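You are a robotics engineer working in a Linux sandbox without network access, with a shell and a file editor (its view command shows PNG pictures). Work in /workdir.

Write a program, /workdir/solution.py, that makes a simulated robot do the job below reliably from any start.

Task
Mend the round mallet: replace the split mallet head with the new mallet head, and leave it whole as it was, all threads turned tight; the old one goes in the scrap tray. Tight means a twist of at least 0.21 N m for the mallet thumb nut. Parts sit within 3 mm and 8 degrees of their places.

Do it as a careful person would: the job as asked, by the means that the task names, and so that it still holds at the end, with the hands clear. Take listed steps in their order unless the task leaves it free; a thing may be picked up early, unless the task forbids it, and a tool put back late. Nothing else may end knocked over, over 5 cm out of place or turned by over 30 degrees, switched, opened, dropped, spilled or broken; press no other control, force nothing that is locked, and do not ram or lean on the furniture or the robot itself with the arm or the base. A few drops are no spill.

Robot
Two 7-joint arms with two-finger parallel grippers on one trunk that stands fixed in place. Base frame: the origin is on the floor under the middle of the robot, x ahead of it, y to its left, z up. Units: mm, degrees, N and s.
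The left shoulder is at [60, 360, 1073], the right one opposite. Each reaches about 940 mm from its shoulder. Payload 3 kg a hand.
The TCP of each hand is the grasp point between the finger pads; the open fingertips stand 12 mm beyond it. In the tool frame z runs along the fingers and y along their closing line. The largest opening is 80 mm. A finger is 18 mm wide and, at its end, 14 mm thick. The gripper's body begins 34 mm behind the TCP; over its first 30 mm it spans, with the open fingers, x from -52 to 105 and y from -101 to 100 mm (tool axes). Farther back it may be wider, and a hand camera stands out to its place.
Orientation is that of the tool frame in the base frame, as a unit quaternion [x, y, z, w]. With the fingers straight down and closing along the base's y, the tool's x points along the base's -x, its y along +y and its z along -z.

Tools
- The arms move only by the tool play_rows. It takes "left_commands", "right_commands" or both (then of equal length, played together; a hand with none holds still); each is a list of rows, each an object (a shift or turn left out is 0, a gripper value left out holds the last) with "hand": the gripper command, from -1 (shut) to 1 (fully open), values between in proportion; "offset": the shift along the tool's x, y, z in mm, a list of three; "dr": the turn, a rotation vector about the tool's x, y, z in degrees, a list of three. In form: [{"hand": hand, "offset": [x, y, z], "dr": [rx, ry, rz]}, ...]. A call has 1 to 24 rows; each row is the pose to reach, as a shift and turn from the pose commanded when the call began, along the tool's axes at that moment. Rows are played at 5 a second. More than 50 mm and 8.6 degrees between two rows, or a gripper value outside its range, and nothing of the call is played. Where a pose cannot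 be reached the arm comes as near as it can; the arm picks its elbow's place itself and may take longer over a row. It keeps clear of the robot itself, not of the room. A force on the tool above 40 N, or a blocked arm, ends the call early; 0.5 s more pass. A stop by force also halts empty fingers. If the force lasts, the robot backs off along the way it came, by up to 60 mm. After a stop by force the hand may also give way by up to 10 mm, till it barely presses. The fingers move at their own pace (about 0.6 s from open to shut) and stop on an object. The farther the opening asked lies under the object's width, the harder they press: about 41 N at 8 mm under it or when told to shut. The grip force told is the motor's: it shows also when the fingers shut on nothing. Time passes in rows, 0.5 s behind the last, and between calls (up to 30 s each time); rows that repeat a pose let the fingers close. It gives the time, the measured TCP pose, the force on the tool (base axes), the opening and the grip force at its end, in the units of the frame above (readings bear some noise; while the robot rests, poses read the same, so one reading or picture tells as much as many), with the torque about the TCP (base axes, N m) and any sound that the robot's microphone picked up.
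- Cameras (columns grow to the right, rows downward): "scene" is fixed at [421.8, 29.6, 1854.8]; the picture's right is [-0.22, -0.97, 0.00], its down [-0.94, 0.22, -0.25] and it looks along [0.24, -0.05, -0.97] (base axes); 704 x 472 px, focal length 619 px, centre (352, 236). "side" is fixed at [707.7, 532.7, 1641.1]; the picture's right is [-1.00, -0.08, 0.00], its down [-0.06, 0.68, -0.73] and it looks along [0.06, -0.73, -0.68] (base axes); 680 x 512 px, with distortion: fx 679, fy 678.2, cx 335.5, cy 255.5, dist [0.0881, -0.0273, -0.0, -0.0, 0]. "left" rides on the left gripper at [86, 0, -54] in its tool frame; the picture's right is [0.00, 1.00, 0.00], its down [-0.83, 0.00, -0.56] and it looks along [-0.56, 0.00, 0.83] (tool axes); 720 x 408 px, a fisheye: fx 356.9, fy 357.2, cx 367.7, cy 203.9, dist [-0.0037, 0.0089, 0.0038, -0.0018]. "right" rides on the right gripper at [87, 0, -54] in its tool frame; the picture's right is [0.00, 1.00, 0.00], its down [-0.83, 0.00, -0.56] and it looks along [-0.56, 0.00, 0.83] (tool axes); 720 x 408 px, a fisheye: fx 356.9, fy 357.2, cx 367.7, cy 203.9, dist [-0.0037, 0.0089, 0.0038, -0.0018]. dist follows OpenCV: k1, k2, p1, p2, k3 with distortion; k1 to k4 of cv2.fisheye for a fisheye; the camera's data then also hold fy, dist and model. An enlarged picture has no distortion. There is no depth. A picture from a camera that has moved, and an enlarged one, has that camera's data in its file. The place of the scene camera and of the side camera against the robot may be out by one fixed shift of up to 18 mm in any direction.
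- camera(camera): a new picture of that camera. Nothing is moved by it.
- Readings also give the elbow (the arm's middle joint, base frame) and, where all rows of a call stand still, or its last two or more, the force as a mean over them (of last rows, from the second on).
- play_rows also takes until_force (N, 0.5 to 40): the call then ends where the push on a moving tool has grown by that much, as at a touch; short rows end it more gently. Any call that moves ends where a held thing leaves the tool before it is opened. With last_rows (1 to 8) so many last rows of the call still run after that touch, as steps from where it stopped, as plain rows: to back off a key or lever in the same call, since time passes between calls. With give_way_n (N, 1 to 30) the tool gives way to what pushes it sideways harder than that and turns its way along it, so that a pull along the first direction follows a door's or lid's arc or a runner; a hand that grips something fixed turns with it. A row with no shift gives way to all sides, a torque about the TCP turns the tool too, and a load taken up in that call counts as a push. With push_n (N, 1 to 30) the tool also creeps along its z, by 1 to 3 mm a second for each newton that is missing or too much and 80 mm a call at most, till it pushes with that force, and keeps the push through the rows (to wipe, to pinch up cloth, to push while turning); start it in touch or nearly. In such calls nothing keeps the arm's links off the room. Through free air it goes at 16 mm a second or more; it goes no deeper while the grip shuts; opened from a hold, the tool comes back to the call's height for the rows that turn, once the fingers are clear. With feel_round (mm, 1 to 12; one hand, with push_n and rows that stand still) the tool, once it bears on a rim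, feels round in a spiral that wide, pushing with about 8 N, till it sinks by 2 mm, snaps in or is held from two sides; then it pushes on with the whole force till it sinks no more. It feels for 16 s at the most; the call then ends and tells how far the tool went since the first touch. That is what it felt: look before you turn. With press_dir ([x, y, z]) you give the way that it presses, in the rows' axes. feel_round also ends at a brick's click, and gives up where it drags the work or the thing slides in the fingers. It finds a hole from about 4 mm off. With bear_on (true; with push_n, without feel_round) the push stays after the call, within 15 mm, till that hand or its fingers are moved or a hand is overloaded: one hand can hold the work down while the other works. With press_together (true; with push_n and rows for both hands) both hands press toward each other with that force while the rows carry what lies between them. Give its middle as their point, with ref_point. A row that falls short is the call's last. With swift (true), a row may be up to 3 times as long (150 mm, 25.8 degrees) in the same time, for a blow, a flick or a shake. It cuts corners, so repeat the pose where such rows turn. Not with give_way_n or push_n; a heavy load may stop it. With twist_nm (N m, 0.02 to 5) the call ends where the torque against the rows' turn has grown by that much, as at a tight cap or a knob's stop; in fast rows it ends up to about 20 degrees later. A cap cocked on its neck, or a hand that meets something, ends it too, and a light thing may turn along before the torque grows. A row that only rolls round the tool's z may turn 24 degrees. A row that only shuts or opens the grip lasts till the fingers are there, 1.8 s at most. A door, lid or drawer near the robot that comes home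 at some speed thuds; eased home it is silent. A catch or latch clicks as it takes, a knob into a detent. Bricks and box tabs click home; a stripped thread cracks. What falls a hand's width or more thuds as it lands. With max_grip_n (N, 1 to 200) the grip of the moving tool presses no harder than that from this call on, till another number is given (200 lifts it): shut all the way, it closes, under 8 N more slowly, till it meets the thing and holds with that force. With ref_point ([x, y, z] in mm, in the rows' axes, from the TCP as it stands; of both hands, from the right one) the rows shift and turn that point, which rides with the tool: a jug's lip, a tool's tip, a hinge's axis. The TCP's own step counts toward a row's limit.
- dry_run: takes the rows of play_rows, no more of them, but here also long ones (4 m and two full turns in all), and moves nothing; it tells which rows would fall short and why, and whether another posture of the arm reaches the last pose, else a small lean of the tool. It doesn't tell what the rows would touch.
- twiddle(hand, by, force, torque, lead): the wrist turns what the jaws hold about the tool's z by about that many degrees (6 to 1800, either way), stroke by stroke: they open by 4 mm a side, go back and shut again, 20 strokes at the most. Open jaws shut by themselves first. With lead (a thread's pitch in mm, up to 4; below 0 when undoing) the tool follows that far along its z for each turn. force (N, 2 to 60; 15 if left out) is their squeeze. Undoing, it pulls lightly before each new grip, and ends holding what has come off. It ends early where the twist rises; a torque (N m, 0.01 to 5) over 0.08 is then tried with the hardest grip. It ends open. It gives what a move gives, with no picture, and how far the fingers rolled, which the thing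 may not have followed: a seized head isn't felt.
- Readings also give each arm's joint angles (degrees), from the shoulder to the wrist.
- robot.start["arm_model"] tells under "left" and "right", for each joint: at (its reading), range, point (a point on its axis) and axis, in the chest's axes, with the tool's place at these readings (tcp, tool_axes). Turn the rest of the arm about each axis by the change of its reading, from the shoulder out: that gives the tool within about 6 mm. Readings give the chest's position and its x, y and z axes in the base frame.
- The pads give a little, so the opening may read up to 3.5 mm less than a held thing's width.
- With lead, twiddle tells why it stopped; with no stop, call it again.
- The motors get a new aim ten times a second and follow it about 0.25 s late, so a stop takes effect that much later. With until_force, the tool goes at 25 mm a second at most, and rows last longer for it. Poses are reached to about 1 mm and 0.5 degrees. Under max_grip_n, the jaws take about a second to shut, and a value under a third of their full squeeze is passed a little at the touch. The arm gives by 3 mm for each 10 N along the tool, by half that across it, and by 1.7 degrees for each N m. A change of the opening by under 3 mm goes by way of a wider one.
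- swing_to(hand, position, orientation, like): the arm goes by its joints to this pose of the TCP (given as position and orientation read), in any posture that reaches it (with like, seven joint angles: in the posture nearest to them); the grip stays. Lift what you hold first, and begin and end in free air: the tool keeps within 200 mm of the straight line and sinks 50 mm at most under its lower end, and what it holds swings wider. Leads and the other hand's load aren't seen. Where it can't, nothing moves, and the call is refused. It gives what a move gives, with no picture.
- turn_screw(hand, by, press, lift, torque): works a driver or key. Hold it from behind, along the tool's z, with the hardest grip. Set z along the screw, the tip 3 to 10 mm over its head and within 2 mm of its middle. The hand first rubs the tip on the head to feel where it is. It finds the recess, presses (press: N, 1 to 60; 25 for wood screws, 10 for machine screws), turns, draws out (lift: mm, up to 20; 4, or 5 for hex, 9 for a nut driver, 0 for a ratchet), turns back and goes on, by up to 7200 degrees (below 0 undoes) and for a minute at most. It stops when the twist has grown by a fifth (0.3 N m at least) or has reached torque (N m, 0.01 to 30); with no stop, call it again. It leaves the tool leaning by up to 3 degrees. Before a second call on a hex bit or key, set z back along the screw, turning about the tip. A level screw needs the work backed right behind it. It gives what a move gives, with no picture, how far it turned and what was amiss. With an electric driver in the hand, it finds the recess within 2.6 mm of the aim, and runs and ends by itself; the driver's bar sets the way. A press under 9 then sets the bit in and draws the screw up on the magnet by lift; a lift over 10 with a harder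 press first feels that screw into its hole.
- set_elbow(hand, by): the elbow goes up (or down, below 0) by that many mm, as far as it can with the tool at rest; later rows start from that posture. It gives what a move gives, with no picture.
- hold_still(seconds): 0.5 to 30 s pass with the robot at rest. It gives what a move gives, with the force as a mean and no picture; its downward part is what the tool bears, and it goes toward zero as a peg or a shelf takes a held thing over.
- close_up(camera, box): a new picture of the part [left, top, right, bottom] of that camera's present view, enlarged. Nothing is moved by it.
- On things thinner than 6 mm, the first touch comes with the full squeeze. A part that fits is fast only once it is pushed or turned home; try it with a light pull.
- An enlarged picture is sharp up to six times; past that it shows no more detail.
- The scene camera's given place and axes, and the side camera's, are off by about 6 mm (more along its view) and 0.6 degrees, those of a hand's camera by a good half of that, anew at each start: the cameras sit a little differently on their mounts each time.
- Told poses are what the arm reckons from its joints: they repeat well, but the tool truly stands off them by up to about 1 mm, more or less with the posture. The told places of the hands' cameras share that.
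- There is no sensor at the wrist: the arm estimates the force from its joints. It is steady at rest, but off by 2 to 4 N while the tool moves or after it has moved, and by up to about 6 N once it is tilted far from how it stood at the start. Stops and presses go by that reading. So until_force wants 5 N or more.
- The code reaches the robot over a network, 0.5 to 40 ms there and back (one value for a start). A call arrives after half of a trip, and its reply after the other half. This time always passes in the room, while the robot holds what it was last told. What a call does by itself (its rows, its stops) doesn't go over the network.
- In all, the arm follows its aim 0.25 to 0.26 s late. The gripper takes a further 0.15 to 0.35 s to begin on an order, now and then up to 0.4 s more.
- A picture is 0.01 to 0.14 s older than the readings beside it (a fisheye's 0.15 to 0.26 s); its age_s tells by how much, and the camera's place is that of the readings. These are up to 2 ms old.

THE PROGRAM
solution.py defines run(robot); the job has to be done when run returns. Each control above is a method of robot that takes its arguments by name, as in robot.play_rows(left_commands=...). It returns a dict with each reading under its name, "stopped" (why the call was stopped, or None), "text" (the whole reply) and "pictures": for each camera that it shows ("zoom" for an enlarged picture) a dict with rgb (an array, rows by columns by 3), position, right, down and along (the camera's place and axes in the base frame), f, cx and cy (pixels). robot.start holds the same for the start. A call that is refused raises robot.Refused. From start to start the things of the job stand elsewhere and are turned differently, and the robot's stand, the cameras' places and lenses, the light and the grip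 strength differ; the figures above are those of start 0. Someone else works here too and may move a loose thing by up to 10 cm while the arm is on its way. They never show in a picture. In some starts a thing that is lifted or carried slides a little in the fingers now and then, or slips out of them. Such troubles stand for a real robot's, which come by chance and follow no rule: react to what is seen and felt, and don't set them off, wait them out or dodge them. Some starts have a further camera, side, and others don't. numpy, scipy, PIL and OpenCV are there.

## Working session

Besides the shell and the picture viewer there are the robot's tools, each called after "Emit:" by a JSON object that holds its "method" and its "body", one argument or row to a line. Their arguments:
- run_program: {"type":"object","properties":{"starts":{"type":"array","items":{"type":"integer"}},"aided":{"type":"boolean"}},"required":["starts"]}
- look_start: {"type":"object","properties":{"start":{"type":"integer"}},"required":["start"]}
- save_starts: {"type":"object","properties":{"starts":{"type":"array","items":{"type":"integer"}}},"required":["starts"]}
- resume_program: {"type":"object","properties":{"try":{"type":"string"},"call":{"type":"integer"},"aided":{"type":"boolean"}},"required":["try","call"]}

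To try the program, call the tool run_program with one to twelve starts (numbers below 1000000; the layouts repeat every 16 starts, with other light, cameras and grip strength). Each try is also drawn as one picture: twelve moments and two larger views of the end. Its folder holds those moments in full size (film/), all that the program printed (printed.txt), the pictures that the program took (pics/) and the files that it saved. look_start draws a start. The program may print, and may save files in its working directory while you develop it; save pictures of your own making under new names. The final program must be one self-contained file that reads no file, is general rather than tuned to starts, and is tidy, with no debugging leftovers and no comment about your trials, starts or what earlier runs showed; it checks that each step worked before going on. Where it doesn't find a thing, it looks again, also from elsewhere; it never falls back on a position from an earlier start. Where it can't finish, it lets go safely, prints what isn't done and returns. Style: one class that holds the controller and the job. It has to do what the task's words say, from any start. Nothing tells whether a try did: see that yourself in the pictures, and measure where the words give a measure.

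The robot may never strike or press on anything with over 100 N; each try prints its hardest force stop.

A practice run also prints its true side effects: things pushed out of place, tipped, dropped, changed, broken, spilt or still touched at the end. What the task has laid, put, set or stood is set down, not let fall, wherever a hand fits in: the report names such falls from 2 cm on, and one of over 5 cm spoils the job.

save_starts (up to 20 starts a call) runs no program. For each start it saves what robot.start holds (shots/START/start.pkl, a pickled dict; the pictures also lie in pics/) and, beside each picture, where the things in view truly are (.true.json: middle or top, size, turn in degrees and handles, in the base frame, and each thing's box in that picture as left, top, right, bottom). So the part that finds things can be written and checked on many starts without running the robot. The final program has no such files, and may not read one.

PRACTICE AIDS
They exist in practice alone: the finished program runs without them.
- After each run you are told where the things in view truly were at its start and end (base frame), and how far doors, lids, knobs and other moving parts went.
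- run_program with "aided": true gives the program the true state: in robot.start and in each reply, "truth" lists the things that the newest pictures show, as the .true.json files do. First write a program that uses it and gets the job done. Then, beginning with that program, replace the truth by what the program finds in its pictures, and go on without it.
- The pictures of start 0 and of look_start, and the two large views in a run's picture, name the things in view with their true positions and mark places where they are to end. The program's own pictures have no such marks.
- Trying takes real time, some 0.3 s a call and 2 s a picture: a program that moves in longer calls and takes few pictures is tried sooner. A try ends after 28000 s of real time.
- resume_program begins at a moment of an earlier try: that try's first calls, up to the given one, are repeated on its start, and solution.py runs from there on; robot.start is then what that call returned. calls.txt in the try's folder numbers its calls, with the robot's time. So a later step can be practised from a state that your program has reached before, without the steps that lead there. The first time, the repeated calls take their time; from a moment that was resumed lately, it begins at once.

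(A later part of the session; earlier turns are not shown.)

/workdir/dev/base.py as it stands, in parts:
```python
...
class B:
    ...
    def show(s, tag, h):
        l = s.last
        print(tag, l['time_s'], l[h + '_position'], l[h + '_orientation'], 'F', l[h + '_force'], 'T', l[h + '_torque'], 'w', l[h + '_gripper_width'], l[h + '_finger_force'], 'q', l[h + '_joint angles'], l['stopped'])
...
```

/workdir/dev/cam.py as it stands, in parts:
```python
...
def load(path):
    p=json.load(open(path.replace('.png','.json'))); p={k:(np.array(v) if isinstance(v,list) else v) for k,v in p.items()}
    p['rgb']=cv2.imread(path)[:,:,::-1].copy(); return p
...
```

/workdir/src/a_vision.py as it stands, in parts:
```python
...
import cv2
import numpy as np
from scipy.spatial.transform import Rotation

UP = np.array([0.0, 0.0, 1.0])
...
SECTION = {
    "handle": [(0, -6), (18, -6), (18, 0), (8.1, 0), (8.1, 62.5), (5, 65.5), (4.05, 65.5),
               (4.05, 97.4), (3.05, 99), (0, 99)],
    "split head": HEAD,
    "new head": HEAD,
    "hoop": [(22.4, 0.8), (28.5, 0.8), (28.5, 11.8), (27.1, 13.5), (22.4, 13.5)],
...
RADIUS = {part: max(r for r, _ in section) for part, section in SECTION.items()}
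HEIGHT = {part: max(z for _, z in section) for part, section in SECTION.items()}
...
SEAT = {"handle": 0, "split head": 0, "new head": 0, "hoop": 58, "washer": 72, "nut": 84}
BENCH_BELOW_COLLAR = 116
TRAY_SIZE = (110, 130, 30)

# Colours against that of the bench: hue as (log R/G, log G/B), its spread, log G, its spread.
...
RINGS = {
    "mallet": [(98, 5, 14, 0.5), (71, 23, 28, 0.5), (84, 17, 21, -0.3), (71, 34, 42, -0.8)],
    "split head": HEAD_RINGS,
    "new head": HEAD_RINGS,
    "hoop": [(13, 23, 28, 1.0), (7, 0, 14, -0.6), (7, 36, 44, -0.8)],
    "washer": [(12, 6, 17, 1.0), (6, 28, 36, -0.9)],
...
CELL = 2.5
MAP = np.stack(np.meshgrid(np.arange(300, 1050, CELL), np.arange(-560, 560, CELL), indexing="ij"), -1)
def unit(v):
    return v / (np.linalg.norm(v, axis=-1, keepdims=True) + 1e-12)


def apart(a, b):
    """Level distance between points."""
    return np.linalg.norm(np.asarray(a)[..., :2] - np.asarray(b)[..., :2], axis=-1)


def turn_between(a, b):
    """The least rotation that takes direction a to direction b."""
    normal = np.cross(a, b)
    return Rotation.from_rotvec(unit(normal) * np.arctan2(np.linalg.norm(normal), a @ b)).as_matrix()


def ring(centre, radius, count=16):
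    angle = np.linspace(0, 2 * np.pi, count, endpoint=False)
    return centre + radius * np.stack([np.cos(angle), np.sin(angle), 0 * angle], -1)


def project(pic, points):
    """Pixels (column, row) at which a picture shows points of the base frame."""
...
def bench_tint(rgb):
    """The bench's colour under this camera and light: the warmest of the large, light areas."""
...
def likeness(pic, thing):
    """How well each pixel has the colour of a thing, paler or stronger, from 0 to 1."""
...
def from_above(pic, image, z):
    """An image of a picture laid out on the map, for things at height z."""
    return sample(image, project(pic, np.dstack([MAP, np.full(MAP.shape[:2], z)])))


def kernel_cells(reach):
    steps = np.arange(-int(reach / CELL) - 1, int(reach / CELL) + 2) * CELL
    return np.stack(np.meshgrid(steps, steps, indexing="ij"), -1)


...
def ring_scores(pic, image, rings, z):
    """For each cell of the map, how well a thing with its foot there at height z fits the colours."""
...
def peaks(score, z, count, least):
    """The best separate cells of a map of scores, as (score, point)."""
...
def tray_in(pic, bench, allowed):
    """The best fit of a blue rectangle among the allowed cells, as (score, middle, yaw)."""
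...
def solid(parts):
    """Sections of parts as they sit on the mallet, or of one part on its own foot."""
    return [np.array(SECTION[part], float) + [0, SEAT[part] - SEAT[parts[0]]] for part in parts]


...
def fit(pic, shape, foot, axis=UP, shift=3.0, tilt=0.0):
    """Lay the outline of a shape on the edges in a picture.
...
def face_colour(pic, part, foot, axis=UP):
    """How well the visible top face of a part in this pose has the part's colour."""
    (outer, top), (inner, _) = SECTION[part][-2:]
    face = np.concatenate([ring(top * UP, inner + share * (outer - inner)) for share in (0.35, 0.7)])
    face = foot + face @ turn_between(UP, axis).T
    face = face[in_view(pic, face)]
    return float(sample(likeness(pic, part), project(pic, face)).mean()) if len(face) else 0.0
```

```bash
cd /workdir; python - <<'EOF'
s=open('src/a_vision.py').read()
s=s.replace('''TRAY_SIZE = (110, 130, 30)
''','''BLOCK_RADIUS, BLOCK_HEIGHT = 52, 50
TRAY_SIZE, TRAY_WALL, TRAY_FLOOR = (110, 130, 30), 3, 4

# The nut's thread: its pitch, and how far over its seat the nut comes free.
PITCH, THREAD = 1.25, 8.1
RUN_DOWN_TWIST, TIGHT_TWIST = 0.25, 0.32

# Where a part is gripped: the lowest height that the fingertips may reach, and its width there.
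GRIP = {"split head": (58.3, 44.2), "new head": (58.3, 44.2), "hoop": (0, 57), "washer": (0, 42), "nut": (0, 30)}

# The arms. SENSE tells which way the last joint runs when the tool rolls about its z.
SENSE = {"left": -1, "right": 1}
ROLL_RANGE = (-190, 100)
UPPER_ARM, FOREARM, WRIST_OFFSET, TOOL_LENGTH = 327, 393, 88, 207
FULL_STRETCH = 705
FINGERTIP = 12.4
HAND_BOX = ((-52, -101, -100), (105, 101, -34))
FOREARM_BALLS = [(384, 0, 65), (320, 0, 60), (260, 5, 58), (200, 40, 48), (150, 72, 36), (100, 85, 36),
                 (50, 88, 42), (0, 85, 50), (0, 25, 56), (0, -12, 56)]
''')
s+='''

def rotation(vector):
    return Rotation.from_rotvec(vector, degrees=True).as_matrix()


def turn_of(matrix):
    return Rotation.from_matrix(matrix).as_rotvec(degrees=True)


def bearing_of(v):
    return np.degrees(np.arctan2(v[1], v[0]))


def tool_axes(yaw, upright=-UP):
    """Axes of a tool that faces this way, leant so that its own direction `upright` points up."""
    axes = rotation(yaw * UP) @ np.diag([-1.0, 1.0, -1.0])
    return turn_between(axes @ upright, UP) @ axes


def wrist_of(shoulder, tcp, axes):
    """The wrist's middle, the forearm's direction and the wrist's axis, with the elbow up."""
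    flange, forearm = tcp - TOOL_LENGTH * axes[:, 2], unit(shoulder - tcp)
    for _ in range(3):
        hinge = unit(np.cross(axes[:, 2], forearm))
        wrist = flange + WRIST_OFFSET * np.cross(hinge, axes[:, 2])
        back, span = unit(shoulder - wrist), np.linalg.norm(shoulder - wrist)
        bend = np.arccos(min(1, (FOREARM ** 2 + span ** 2 - UPPER_ARM ** 2) / (2 * FOREARM * span))) + 0.2
        forearm = np.cos(bend) * back + np.sin(bend) * unit(UP - back[2] * back)
    return wrist, forearm, hinge


def box_distance(points, low, high):
    beyond = np.maximum(low - points, points - high)
    return (np.linalg.norm(np.maximum(beyond, 0), axis=1) + np.minimum(beyond.max(1), 0)).min()


def clearance(shoulder, tcp, axes, opening, points):
    """The least distance from fingers, hand, wrist and forearm to any of the points."""
    wrist, forearm, hinge = wrist_of(shoulder, tcp, axes)
    inward = hinge * np.sign(shoulder[1])
    balls = [(wrist + back * forearm + side * inward, radius) for back, side, radius in FOREARM_BALLS]
    balls += [(tcp - back * axes[:, 2], 55) for back in (128, 170, 205, 245)]
    centres, radii = map(np.array, zip(*balls))
    local, span = (points - tcp) @ axes, opening / 2 + 24
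    return min((cdist(points, centres) - radii).min(), box_distance(local, *HAND_BOX),
               box_distance(local, (-10, -span, -34), (10, span, FINGERTIP)))


def column(foot, radius, height):
    """Points on an upright cylinder."""
    return np.concatenate([np.vstack([foot + z * UP, ring(foot + z * UP, radius, 12)])
                           for z in np.arange(height, 0, -18)])


def disc(radius):
    return (np.linalg.norm(kernel_cells(radius), axis=-1) <= radius).astype(np.uint8)
'''
s=s.replace("import numpy as np\n","import numpy as np\nfrom scipy.spatial.distance import cdist\n")
open('src/a_vision.py','w').write(s)
EOF
cat > src/b_job.py <<'EOF'


class MalletRepair:
    """Drives the robot through the job. A step that did not work raises RuntimeError."""

    def __init__(self, robot):
        self.robot = robot
        self.state = robot.start
        chest, chest_axes = np.array(self.state["chest position"]), np.array(self.state["chest axes"])
        self.shoulder = {hand: chest + np.array(self.state["arm_model"][hand]["point"][1]) @ chest_axes
                         for hand in SENSE}
        self.first_pose = {hand: self.pose(hand) for hand in SENSE}
        self.lens = dict(self.state["pictures"])
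        self.tint = {camera: bench_tint(pic["rgb"]) for camera, pic in self.lens.items()}
        self.offset = {camera: np.zeros(3) for camera in self.lens}
        self.calibrated = set()
        self.hand = None        # the hand at work; the other one is parked
        self.load = None        # what it holds: (part, foot, axis), in tool axes
        self.collar = None      # the middle of the top of the handle's collar
        self.bench = None       # the height of the bench
        self.mounted = ["handle", "split head", "hoop", "washer", "nut"]
        self.raised = 0.0       # how far the topmost of these stands over its seat
        self.loose = {}         # the feet of the parts on the bench and in the tray
        self.tray = None        # (middle, yaw)
        self.on_bench = np.ones(MAP.shape[:2], bool)
        self.room = np.zeros(MAP.shape[:2])
        self.clutter = np.zeros((0, 3))

    # Moving

    def pose(self, hand=None):
        hand = hand or self.hand
        return (np.array(self.state[hand + "_position"], float),
                Rotation.from_quat(self.state[hand + "_orientation"]).as_matrix())

    def reading(self, name):
        return self.state[f"{self.hand}_{name}"]

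    def play(self, rows, opening=None, **options):
        """Play rows with the hand at work; gives why they were stopped, or None."""
        if opening is not None:
            rows = [dict(row, hand=opening / 40 - 1) for row in rows]
        self.state = self.robot.play_rows(**{self.hand + "_commands": rows}, **options)
        return self.state["stopped"]

    def grip(self, opening):
        self.play([{}], opening)

    def follow(self, poses, step=40.0, **options):
        """Pass through poses, by at most `step` a row; gives why it was stopped, or None."""
        poses = list(poses)
        for _ in range(8):
            start, start_axes = tcp, axes = self.pose()
            rows = []
            while poses and len(rows) < 21:
                shift, turn = poses[0][0] - tcp, turn_of(axes.T @ poses[0][1])
                left = np.ceil(max(np.linalg.norm(shift) / step, np.linalg.norm(turn) / 8, 1))
                tcp, axes = tcp + shift / left, axes @ rotation(turn / left)
                rows.append({"offset": ((tcp - start) @ start_axes).tolist(),
                             "dr": turn_of(start_axes.T @ axes).tolist()})
                if left == 1:
                    poses.pop(0)
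            stopped = self.play(rows if poses else rows + rows[-1:], **options)
            if stopped or not poses:
                return stopped
        return "the arm makes no headway"

    def go(self, tcp, axes=None, via=(), within=0.35, **options):
        """Move through free air, and correct the pose till it is reached."""
        axes = self.pose()[1] if axes is None else axes
        for poses in ([*via, (tcp, axes)], [(tcp, axes)], [(tcp, axes)]):
            stopped = self.follow(poses, **options)
            if stopped:
                raise RuntimeError(stopped)
            miss = np.linalg.norm(self.pose()[0] - tcp)
            if miss < within:
                return
        if miss > within + 3:
            raise RuntimeError("the arm does not reach its pose")

    def feel_down(self, tcp, axes, force=6.0, gently=8.0):
        """Sink towards a pose, the last mm gently; gives whether something was met."""
        stopped = None
        if self.pose()[0][2] > tcp[2] + gently + 1:
            stopped = self.follow([(tcp + gently * UP, axes)], step=5, until_force=force + 3)
        if gently and not stopped:
            stopped = self.follow([(tcp, axes)], step=1.5, until_force=force)
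        if self.load and not self.holds():
            raise RuntimeError(f"the {self.load[0]} has left the fingers")
        return bool(stopped)

    def roll(self, angle, opening=None, press=0.0, step=24.0, **options):
        """Set the grip, then roll the tool about its z; gives why it was stopped, or None."""
        count, shift = int(np.ceil(abs(angle) / step)), [0, 0, press]
        rows = [{}] + [{"offset": shift}] * bool(press)
        rows += [{"offset": shift, "dr": [0, 0, angle * k / count]} for k in range(1, count + 1)]
        return self.play(rows, opening, **options)

    def roll_to(self, joint):
        """The roll that brings the last joint to this angle."""
        return SENSE[self.hand] * (joint - self.reading("joint angles")[6])

    def safe_height(self):
        """The TCP's height at which the hand and its load clear the mallet."""
        if self.collar is None:
            return self.pose()[0][2]
        hang = np.linalg.norm(self.load[1]) if self.load else 0
        return self.collar[2] + HEIGHT["handle"] + 22 + max(hang, 24)

    def highest(self, tcp, axes):
        """The point over this one that is as near to the safe height as the arm reaches."""
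        shoulder = self.shoulder[self.hand]
        wrist = wrist_of(shoulder, tcp, axes)[0]
        spare = shoulder[2] + np.sqrt(max(FULL_STRETCH ** 2 - apart(wrist, shoulder) ** 2, 0)) - wrist[2]
        return tcp + max(0, min(spare, self.safe_height() - tcp[2])) * UP

    def rise(self):
        tcp, axes = self.pose()
        top = self.highest(tcp, axes)
        if top[2] > tcp[2] + 2:
            self.go(top, within=5, step=20)

    def travel(self, tcp, axes, **options):
        """Rise, and cross over to a pose above tcp, turning the way that the last joint allows."""
        self.rise()
        start, start_axes = self.pose()
        shoulder = self.shoulder[self.hand]
        swing = bearing_of(tcp - shoulder) - bearing_of(start - shoulder)
        turn = bearing_of(axes[:, 1]) - bearing_of(start_axes[:, 1])
        joint = self.reading("joint angles")[6]
        turn = min(turn + 360 * np.arange(-2, 3),
                   key=lambda t: abs(joint + SENSE[self.hand] * (swing - t) - np.mean(ROLL_RANGE)))
        lean = turn_of((rotation(turn * UP) @ start_axes).T @ axes)
        count = int(max(apart(start, tcp) / 36, abs(turn) / 7.5)) + 1
        poses = []
        for share in np.arange(1, count + 1) / count:
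            turned = rotation(share * turn * UP) @ start_axes @ rotation(share * lean)
            poses.append((self.highest(start + share * (tcp - start), turned) if share == 1 else
                          self.highest(np.append(start[:2] + share * (tcp - start)[:2], min(start[2], tcp[2])), turned), turned))
        self.go(*poses[-1], via=poses[:-1], **options)

    def park(self):
        """Take the hand at work aside, out of the other arm's way and the scene camera's view."""
        if self.hand:
            shoulder = self.shoulder[self.hand]
            place = shoulder + [350, np.sign(shoulder[1]) * 160, 180]
            self.travel(place, tool_axes(0), within=10)
            self.hand = None

    def use(self, hand):
        if hand != self.hand:
            self.park()
            self.hand = hand
        if hand not in self.calibrated:
            self.calibrate()

    def holds(self):
        return abs(self.reading("gripper_width") + 1 - GRIP[self.load[0]][1]) < 3

    # Seeing

    def picture(self, camera, around=None):
        """A new picture; an enlarged one if points are given that it has to show."""
        tcp, axes = self.pose(camera) if camera in SENSE else (np.zeros(3), np.eye(3))
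        shift = axes @ self.offset[camera]
        if around is None:
            pic = dict(self.robot.camera(camera=camera)["pictures"][camera])
            self.tint[camera] = bench_tint(pic["rgb"])
        else:
            first, first_axes = self.first_pose.get(camera, (tcp, axes))
            pixels = project(self.lens[camera], first + (around - shift - tcp) @ axes @ first_axes.T)
            size = np.array(self.lens[camera]["rgb"].shape[1::-1])
            side = np.clip(np.ptp(pixels, axis=0).max() + 10, 90, size.min())
            corner = np.clip((pixels.min(0) + pixels.max(0) - side) / 2, 0, size - side)
            box = [int(v) for v in (*corner, *(corner + side))]
            pic = dict(self.robot.close_up(camera=camera, box=box)["pictures"]["zoom"])
        pic.update(camera=camera, position=np.array(pic["position"]) + shift,
                   tints=tints(pic["rgb"]) - self.tint[camera], tone=np.log(pic["rgb"].astype(np.float32) + 20))
        if camera in SENSE:
            pic["tool"] = (tcp, axes, self.state[camera + "_gripper_width"])
        return pic

    def views(self):
        """Pictures of the work place: the scene camera's, then a hand's from one place after another."""
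        self.park()
        yield self.picture("scene")
        for hand in SENSE:
            for ahead, inward in ((480, 260), (600, 200), (520, 60)):
                if hand != self.hand:
                    self.park()
                    self.hand = hand
                shoulder = self.shoulder[hand]
                self.travel(shoulder + [ahead, -np.sign(shoulder[1]) * inward, 170], tool_axes(0), within=5)
                yield self.picture(hand)

    def spot_mallet(self, pic, heights, allowed=1):
        """The collar of the whole mallet as a picture and an enlargement show it, or None."""
        brass = likeness(pic, "nut")
        found = [peak for z in heights
                 for peak in peaks(allowed * ring_scores(pic, brass, RINGS["mallet"], z), z, 2, 0.4)]
        for _, collar in sorted(found, key=lambda peak: -peak[0])[:4]:
            zoom = self.picture(pic["camera"], column(collar, 50, 115))
            ray = unit(collar + HEIGHT["handle"] * UP - pic["position"])
            fits = [fit(zoom, solid(self.mounted), collar + depth * ray, shift=(5, 5, 10))
                    for depth in (-40, -20, 0, 20, 40)]
            collar, _, clearness = max(fits, key=lambda f: f[2])
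            if clearness > 0.5 and face_colour(zoom, "nut", collar + SEAT["nut"] * UP) > 0.3:
                return collar
        return None

    def spot(self, pic, thing, within=np.inf):
        """Look for the tray or a loose part in a picture; notes its place and gives whether it is there."""
        known = self.loose.get(thing) if thing != "tray" else self.tray and self.tray[0]
        allowed = self.on_bench & (known is None or apart(MAP, known) < within)
        if thing == "tray":
            score, middle, yaw = tray_in(pic, self.bench, allowed)
            if score > 0.5:
                self.tray = (middle, yaw)
            return score > 0.5
        scores = allowed * ring_scores(pic, likeness(pic, thing), RINGS[thing], self.bench)
        for _, foot in peaks(scores, self.bench, 4, 0.35):
            if known is not None and apart(foot, known) < 10:
                return True
            if any(apart(foot, other) < RADIUS[part] for part, other in self.loose.items() if part != thing):
                continue
            if self.see_loose(pic["camera"], thing, foot):
                return True
        return False

    def see_loose(self, camera, part, foot):
        """Place a part that stands about here exactly, from an enlarged picture."""
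        pic = self.picture(camera, column(foot, RADIUS[part] + 16, HEIGHT[part] + 4))
        foot, _, clearness = fit(pic, solid([part]), foot, shift=(5, 5, 2.5))
        there = clearness > CLEAR[part] and face_colour(pic, part, foot) > 0.25 and abs(foot[2] - self.bench) < 12
        if there:
            self.loose[part] = foot
        return there

    def survey(self, *things):
        missing = list(things)
        for pic in self.views():
            missing = [thing for thing in missing if not self.spot(pic, thing)]
            if not missing:
                return
        raise RuntimeError(f"the {missing[0]} is nowhere to be seen")

    def look_round(self):
        """Look down from the hand; gives whether anything lies elsewhere than was thought."""
        before = [self.tray[0], *self.loose.values()]
        pic = self.picture(self.hand)
        for thing in ("tray", *self.loose):
            if thing != "split head":
                self.spot(pic, thing, within=130)
        return (apart(before, [self.tray[0], *self.loose.values()]) > 12).any()

    def map_bench(self, pic):
        """Note from the scene camera's picture where the bench is bare, and what else stands on it."""
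        wood = (cv2.blur(from_above(pic, likeness(pic, "bench"), self.bench), (3, 3)) > 0.4).astype(np.uint8)
        wood = cv2.morphologyEx(wood, cv2.MORPH_OPEN, disc(6))
        outlines = cv2.findContours(wood, cv2.RETR_EXTERNAL, cv2.CHAIN_APPROX_SIMPLE)[0]
        if not outlines:
            raise RuntimeError("the bench is nowhere to be seen")
        top = cv2.fillConvexPoly(0 * wood, cv2.convexHull(max(outlines, key=cv2.contourArea)), 1)
        self.on_bench = top > 0
        self.room = CELL * cv2.distanceTransform(np.pad(wood & top, 1), cv2.DIST_L2, 5)[1:-1, 1:-1]
        return top - (wood & top)

    def map_clutter(self, pic, covered):
        """Take what covers the bench, and is none of the job's things, as tall."""
        rays = self.obstacles() - pic["position"]
        shadows = pic["position"] + rays * (self.bench - pic["position"][2]) / rays[:, 2:]
        covered = covered.copy()
        for row, col in ((shadows[:, :2] - MAP[0, 0]) / CELL).astype(int):
            cv2.circle(covered, (int(col), int(row)), int(24 / CELL), 0, -1)
        tall = cv2.morphologyEx(covered, cv2.MORPH_OPEN, disc(22))
        rim = MAP[tall > cv2.erode(tall, disc(CELL))][::4]
        self.clutter = np.array([(x, y, self.bench + z) for x, y in rim for z in range(20, 240, 40)]).reshape(-1, 3)

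    def see_mallet(self, pic, parts=None, shift=2.0):
        """Where the collar is, going by the handle and the parts on it."""
        collar, _, clearness = fit(pic, solid(parts or self.mounted), self.collar, shift=shift)
        if clearness < 0.36:
            raise RuntimeError("the mallet does not look as it should")
        return collar

    def mallet_picture(self):
        points = column(self.collar + 5 * UP, 36, HEIGHT["handle"])
        if self.load:
            tcp, axes = self.pose()
            part, foot, _ = self.load
            points = np.vstack([points, column(tcp + axes @ foot, RADIUS[part] + 3, HEIGHT[part] + 3)])
        return self.picture(self.hand, points)

    def see_top(self, part, lift=0.0):
        """Measure how far a part on the mallet, the topmost, stands over its seat; None if it is not there."""
        pic = self.mallet_picture()
        below = [other for other in self.mounted if other != part]
        seat = self.collar + SEAT[part] * UP
        foot, _, clearness = fit(pic, solid([part]), seat + lift * UP, shift=(1, 1, 2))
        if clearness < CLEAR[part] or apart(foot, seat) > 3 or face_colour(pic, part, foot) < 0.25:
            return None
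        self.collar = self.see_mallet(pic, below + [part] * (abs(foot[2] - seat[2]) < 1.5))
        self.mounted, self.raised = below + [part], foot[2] - self.collar[2] - SEAT[part]
        return self.raised

    def see_load(self, pic):
        """Measure how the part sits in the fingers, and mark what it hides in the picture."""
        part, foot, axis = self.load
        tcp, axes = self.pose()
        foot, axis, clearness = fit(pic, solid([part]), tcp + axes @ foot, axes @ axis, shift=3.5, tilt=5)
        if not self.holds() or clearness < CLEAR[part]:
            raise RuntimeError(f"the {part} is not in the fingers as it should be")
        self.load = (part, (foot - tcp) @ axes, axis @ axes)
        rims = np.concatenate([ring(z * UP, r + 1.5) for r, z in SECTION[part]]) @ turn_between(UP, axis).T
        hull = cv2.convexHull(project(pic, foot + rims).astype(np.int32))
        pic["free"] = cv2.fillConvexPoly(np.ones(pic["rgb"].shape[:2], np.float32), hull, 0)

    def calibrate(self):
        """Find how far the hand's camera sits off its told place.

        Two looks at the mallet from opposite sides give the level part, a touch on the stud the rest.
        """
        hand = self.hand
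        axes = tool_axes(bearing_of(self.collar - self.shoulder[hand]))
        if not self.calibrated:
            self.travel(self.collar + (HEIGHT["handle"] + 110) * UP, axes, within=5, opening=80)
            heights = self.collar[2] + np.array([-25, 0, 25])
            collar = self.spot_mallet(self.picture(hand), heights, apart(MAP, self.collar) < 80)
            if collar is None:
                raise RuntimeError("the hand's camera does not find the mallet")
            self.collar = collar
        self.travel(self.collar, axes, within=1, opening=80)
        one = self.see_mallet(self.mallet_picture(), shift=5)
        self.roll(-180 * SENSE[hand])
        self.go(self.highest(self.collar, axes), rotation(180 * UP) @ axes, within=1)
        other, axes = self.see_mallet(self.mallet_picture(), shift=5), self.pose()[1]
        collar = (one + other) / 2
        touch = collar + (HEIGHT["handle"] + FINGERTIP) * UP + 6 * axes[:, 1]
        self.go(touch + 9 * UP, opening=0)
        if not self.feel_down(touch - 9 * UP, axes, gently=18):
            raise RuntimeError("the stud is not felt where it is seen")
        collar[2] = self.pose()[0][2] - FINGERTIP - HEIGHT["handle"]
        self.offset[hand] = (collar - other) @ axes
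        self.collar, self.bench = collar, collar[2] - BENCH_BELOW_COLLAR
        self.calibrated.add(hand)
        self.rise()

    # Planning

    def obstacles(self, without=None):
        """Points on all that stands on the bench, apart from one part."""
        base = np.append(self.collar[:2], self.bench)
        columns = [(base, BLOCK_RADIUS, BLOCK_HEIGHT), (base, RADIUS["handle"], BENCH_BELOW_COLLAR),
                   (base, 8, BENCH_BELOW_COLLAR + HEIGHT["handle"])]
        columns += [(base, RADIUS[part], BENCH_BELOW_COLLAR + SEAT[part] + HEIGHT[part]) for part in self.mounted[1:]]
        columns += [(foot, RADIUS[part], HEIGHT[part]) for part, foot in self.loose.items() if part != without]
        middle, yaw = self.tray
        steps = np.linspace(-0.5, 0.5, 7)
        tray = np.array([(x, y, 1) for x in steps for y in steps]) * TRAY_SIZE @ rotation(yaw * UP).T
        return np.vstack([*(column(*c) for c in columns), middle + tray, self.clutter])

    def in_tray(self, foot):
        middle, yaw = self.tray
        inside = np.array(TRAY_SIZE[:2]) / 2 - TRAY_WALL - 15
        return (np.abs((foot - middle) @ rotation(yaw * UP))[:2] < inside).all()

    def places(self, part, goal):
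        """Where a part's foot may go, as (cost, foot)."""
        if goal == "mallet":
            return [(0, self.collar + SEAT[part] * UP)]
        if goal == "tray":
            floor = self.tray[0] + TRAY_FLOOR * UP
            return [(0, floor)] + [(8, foot) for foot in ring(floor, 12, 8)]
        cells, room = MAP[::8, ::8].reshape(-1, 2), self.room[::8, ::8].ravel()
        space = np.minimum(room, cdist(cells, self.obstacles(part)[:, :2]).min(1)) - RADIUS[part]
        cost = 0.05 * apart(cells, self.collar) + 0.6 * np.maximum(55 - space, 0)
        return [(cost[k], np.append(cells[k], self.bench)) for k in np.argsort(cost) if space[k] > 20][:400]

    def stance(self, hand, part, upright, places, limit=np.inf):
        """The best of some places to hold a part at, and the tool's axes there: (cost, foot, axes)."""
        shoulder, best = self.shoulder[hand], (limit, None, None)
        points = self.obstacles(part)
        for place_cost, foot in places:
            at_mallet = apart(foot, self.collar) < 10
            tcp = self.grasp_point(part, foot, upright)
            hover = np.append(tcp[:2], self.collar[2] + 145 + GRIP[part][0]) if at_mallet else tcp + 50 * UP
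            near = points[apart(points, tcp) < 350]
            for joint in sorted(range(ROLL_RANGE[0] + 10, ROLL_RANGE[1], 15), key=abs):
                cost = place_cost + 0.06 * abs(joint)
                if cost >= best[0]:
                    break
                axes = tool_axes(bearing_of(foot - shoulder) - SENSE[hand] * joint, upright)
                stretch = np.linalg.norm(wrist_of(shoulder, hover, axes)[0] - shoulder)
                cost += 0.4 * max(stretch - 665, 0) if stretch < FULL_STRETCH else np.inf
                if cost < best[0] and not at_mallet:
                    gap = clearance(shoulder, tcp, axes, GRIP[part][1] + 18, near)
                    cost += max(30 - gap, 0) + 4 * max(12 - gap, 0) if gap > -15 else np.inf
                if cost < best[0]:
                    best = (cost, foot, axes)
        return best

    def plan(self, part, foot, goal):
        """The hand, and its axes, that can best take a part from here and also bring it to its goal."""
        places, best = self.places(part, goal), (np.inf, None, None)
        for lean in (0, -8, 8, -15, 15, -22, 22, -30, 30):
            upright = rotation([0, -lean, 0]) @ -UP
            for hand in SENSE:
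                cost = 0.8 * abs(lean) + 12 * (hand != self.hand) + 12 * (hand not in self.calibrated)
                taking, _, axes = self.stance(hand, part, upright, [(cost, foot)], best[0])
                if axes is not None:
                    bringing, place, _ = self.stance(hand, part, upright, places, best[0] - taking)
                    if place is not None:
                        best = (taking + bringing, hand, axes)
        if best[1] is None:
            raise RuntimeError(f"no arm can bring the {part} to the {goal}")
        return best[1:]

    @staticmethod
    def grasp_point(part, foot, upright):
        """The TCP that leaves the lowest corner of the fingertips just clear of what is under them."""
        return foot + (GRIP[part][0] + 1.5 - FINGERTIP * upright[2] + 9 * abs(upright[0])) * UP

    # Handling the parts

    def approach(self, part, goal):
        """Bring an open hand over a part and look at it; gives its foot."""
        for _ in range(4):
            mounted = part in self.mounted
            foot = self.collar + (SEAT[part] + self.raised) * UP if mounted else self.loose[part]
            hand, axes = self.plan(part, foot, goal)
            self.use(hand)
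            tcp = self.grasp_point(part, foot, UP @ axes)
            self.travel(tcp, axes, within=2, opening=GRIP[part][1] + 18)
            if mounted:
                if self.see_top(part, self.raised) is None:
                    break
                return self.collar + (SEAT[part] + self.raised) * UP
            if not self.look_round():
                self.go(self.grasp_point(part, self.loose[part], UP @ axes) + 42 * UP, axes, within=2)
                if self.see_loose(hand, part, self.loose[part]):
                    return self.loose[part]
                self.rise()
                if not self.look_round():
                    break
        raise RuntimeError(f"the {part} is not where it was")

    def pick(self, part, goal):
        foot = self.approach(part, goal)
        axes = self.pose()[1]
        tcp = self.grasp_point(part, foot, UP @ axes)
        self.go(tcp + 20 * UP if part in self.loose else np.append(tcp[:2], self.collar[2] + 116), axes)
        if self.feel_down(tcp, axes, force=8, gently=0):
            raise RuntimeError(f"the fingers met something on their way to the {part}")
        self.go(tcp, axes)
        self.grip(0)
        self.take_up(part, foot)
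        self.rise()

    def take_up(self, part, foot):
        """Note that the shut fingers hold a part whose foot is here."""
        tcp, axes = self.pose()
        self.load = (part, (foot - tcp) @ axes, UP @ axes)
        if not self.holds():
            self.load = None
            raise RuntimeError(f"the fingers did not get the {part}")
        self.loose.pop(part, None)
        if part in self.mounted:
            self.mounted.remove(part)
            self.raised = 0.0

    def holding_at(self, foot):
        """The pose near the present one that has the load upright with its foot here."""
        axes = self.pose()[1]
        axes = turn_between(axes @ self.load[2], UP) @ axes
        return foot - axes @ self.load[1], axes

    def carry(self, goal):
        """Bring the load over the best place at its goal; gives that place."""
        part, foot, upright = self.load
        for _ in range(4):
            _, place, axes = self.stance(self.hand, part, upright, self.places(part, goal))
            if place is None:
                raise RuntimeError(f"the {part} cannot be brought to the {goal}")
            self.travel(place - axes @ foot, axes, within=2)
            if goal == "mallet":
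                return place
            if not self.look_round():
                return place if goal == "bench" else min(
                    (spot for _, spot in self.places(part, goal)), key=lambda spot: apart(spot, place))
        raise RuntimeError("things do not stay in their places")

    def let_go(self):
        part, self.load = self.load[0], None
        self.grip(GRIP[part][1] + 18)

    def set_down(self, goal):
        """Stand the load on the bench or in the tray."""
        part, place = self.load[0], self.carry(goal)
        self.go(*self.holding_at(place + 45 * UP), within=2)
        self.see_load(self.picture(self.hand, column(place + 42 * UP, RADIUS[part] + 10, HEIGHT[part] + 6)))
        self.go(*self.holding_at(place + 35 * UP), within=1)
        tcp, axes = self.holding_at(place)
        if not self.feel_down(tcp - 6 * UP, axes, gently=11) or self.pose()[0][2] > tcp[2] + 8:
            raise RuntimeError(f"the {part} does not come to stand in its place")
        self.let_go()
        self.loose[part] = place
        self.go(self.pose()[0] + 42 * UP, within=2, step=20)
        if not self.see_loose(self.hand, part, place) or goal == "tray" and not self.in_tray(self.loose[part]):
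            raise RuntimeError(f"the {part} does not stand where it was put")

    def slide_on(self):
        """Slide the load down the handle: to its seat, or the nut to where the thread begins."""
        part = self.load[0]
        self.carry("mallet")
        for _ in range(3):
            pic = self.mallet_picture()
            self.see_load(pic)
            if (self.pose()[1] @ self.load[2])[2] > np.cos(np.radians(1.2)):
                break
            self.go(*self.holding_at(self.collar + (HEIGHT["handle"] + 24) * UP))
        if part != "new head":
            self.collar = self.see_mallet(pic)
        lift = THREAD if part == "nut" else 0.0
        tcp, axes = self.holding_at(self.collar + (SEAT[part] + lift) * UP)
        self.go(*self.holding_at(self.collar + (HEIGHT["handle"] + 5) * UP), within=0.2)
        self.feel_down(tcp - 3 * UP, axes, gently=7)
        if self.pose()[0][2] > tcp[2] + 3:
            raise RuntimeError(f"the {part} catches on its way down")
        self.let_go()
        self.mounted.append(part)
        self.raised = lift
        self.rise()
        raised = self.see_top(part, lift)
        if raised is None or abs(raised - lift) > 2:
            raise RuntimeError(f"the {part} does not sit as it should")

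    def recover(self, part):
        """After a step that failed: get clear, and find the part again unless it is still held."""
        if self.load and self.holds():
            self.rise()
            return
        self.load = None
        if self.hand:
            self.grip(min(80, max(GRIP[part][1] + 18, self.reading("gripper_width"))))
            self.rise()
            if part not in self.loose or apart(self.pose()[0], self.collar) < 60:
                if apart(self.pose()[0], self.collar) < 60:
                    for lift in np.arange(0, HEIGHT["handle"] - SEAT[part] + 4, 6):
                        if self.see_top(part, lift) is not None:
                            return
        if part in self.mounted:
            self.mounted.remove(part)
            self.raised = 0.0
        self.loose.pop(part, None)
        self.survey(part)

    def transfer(self, part, goal):
        """Bring a part to the bench, the tray or the mallet, trying again after a mishap."""
        for _ in range(6):
            try:
                if not self.load:
                    self.pick(part, goal)
                return self.slide_on() if goal == "mallet" else self.set_down(goal)
            except RuntimeError as mishap:
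                print(f"Trying again: {mishap}.")
                self.recover(part)
        raise RuntimeError(f"the {part} could not be brought to the {goal}")

    # The thread

    def grasp_nut(self):
        """Put the open fingers round the nut, with the tool on the mallet's axis."""
        tcp = self.grasp_point("nut", self.collar + (SEAT["nut"] + self.raised) * UP, -UP)
        axes = tool_axes(bearing_of(-self.pose()[1][:, 0]))
        if self.pose()[0][2] > tcp[2] + 10:
            self.travel(tcp, axes, opening=44)
            if self.feel_down(tcp, axes, force=8, gently=0):
                raise RuntimeError("the fingers met something on their way to the nut")
        self.go(tcp, axes, within=0.5)

    def stroke(self, way, **options):
        """Take a new hold and turn the nut as far as the wrist goes: way 1 tightens, -1 undoes."""
        begin, end = ROLL_RANGE[::way * SENSE[self.hand]]
        self.roll(self.roll_to(begin), opening=40)
        self.grasp_nut()
        angle = self.roll_to(end)
        stopped = self.roll(angle, opening=0, press=1.2 if way > 0 else 0, **options)
        if abs(self.reading("gripper_width") + 1 - GRIP["nut"][1]) > 3:
            raise RuntimeError("the fingers do not hold the nut")
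        self.raised = np.clip(self.raised - (angle - self.roll_to(end)) / 360 * PITCH, 0, THREAD)
        return stopped

    def unscrew(self):
        """Turn the nut off its thread; ends holding it."""
        needed = int((THREAD - self.raised) / PITCH * 360 / np.ptp(ROLL_RANGE)) + 1
        for count in range(1, needed + 8):
            self.stroke(-1)
            if count < needed:
                continue
            tcp, axes = self.pose()
            self.follow([(tcp + 5 * UP, axes)], step=2.5)
            collar = self.see_mallet(self.mallet_picture(), self.mounted[:-1], shift=(1, 1, 4))
            if collar[2] < self.collar[2] + 1.5:
                return self.take_up("nut", self.collar + (SEAT["nut"] + THREAD + 5) * UP)
            self.follow([(tcp, axes)], step=2.5)
        raise RuntimeError("the nut does not come off")

    def bears_twist(self):
        """Take a new hold and turn slowly; gives whether the twist rises to that of a tight nut."""
        self.roll(self.roll_to(np.mean(ROLL_RANGE)), opening=40)
        self.grasp_nut()
        self.grip(0)
        return bool(self.roll(33, step=1.5, twist_nm=TIGHT_TWIST))

    def tighten(self):
        """Run the nut down and turn it tight; gives whether it then sits on the washer."""
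        tight = False
        for _ in range(14):
            if self.stroke(1, twist_nm=RUN_DOWN_TWIST) and self.bears_twist():
                tight = True
                break
        self.grip(48)
        self.rise()
        raised = self.see_top("nut", self.raised)
        return tight and raised is not None and abs(raised) < 1.2

    # The job

    def find_things(self):
        for self.hand in SENSE:
            self.park()
        scene = None
        for pic in self.views():
            scene = scene or pic
            self.collar = self.spot_mallet(pic, self.shoulder["left"][2] + np.arange(-260, 40, 30))
            if self.collar is not None:
                break
        else:
            raise RuntimeError("the mallet is nowhere to be seen")
        first_guess = self.collar
        self.use(min(SENSE, key=lambda hand: apart(self.shoulder[hand], self.collar)))
        if pic is scene:
            self.offset["scene"] = self.collar - first_guess
            scene["position"] = scene["position"] + self.offset["scene"]
        covered = self.map_bench(scene)
        missing = [thing for thing in ("tray", "new head") if not self.spot_in_old(scene, thing)]
        if missing:
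            self.survey(*missing)
        self.map_clutter(scene, covered)

    def mend(self):
        self.find_things()
        self.use(min(SENSE, key=lambda hand: apart(self.shoulder[hand], self.collar)))
        self.unscrew()
        for part in ("nut", "washer", "hoop"):
            self.transfer(part, "bench")
        self.transfer("split head", "tray")
        for part in ("new head", "hoop", "washer", "nut"):
            self.transfer(part, "mallet")
        if not self.tighten():
            raise RuntimeError("the nut is not tight on its seat")
        self.park()


def run(robot):
    job = MalletRepair(robot)
    try:
        job.mend()
        print("Done: the mallet has its new head and a tight nut, and the split head is in the tray.")
    except (RuntimeError, robot.Refused) as trouble:
        print(f"Not done: {trouble}.")
EOF
```

```text
(no output)
```

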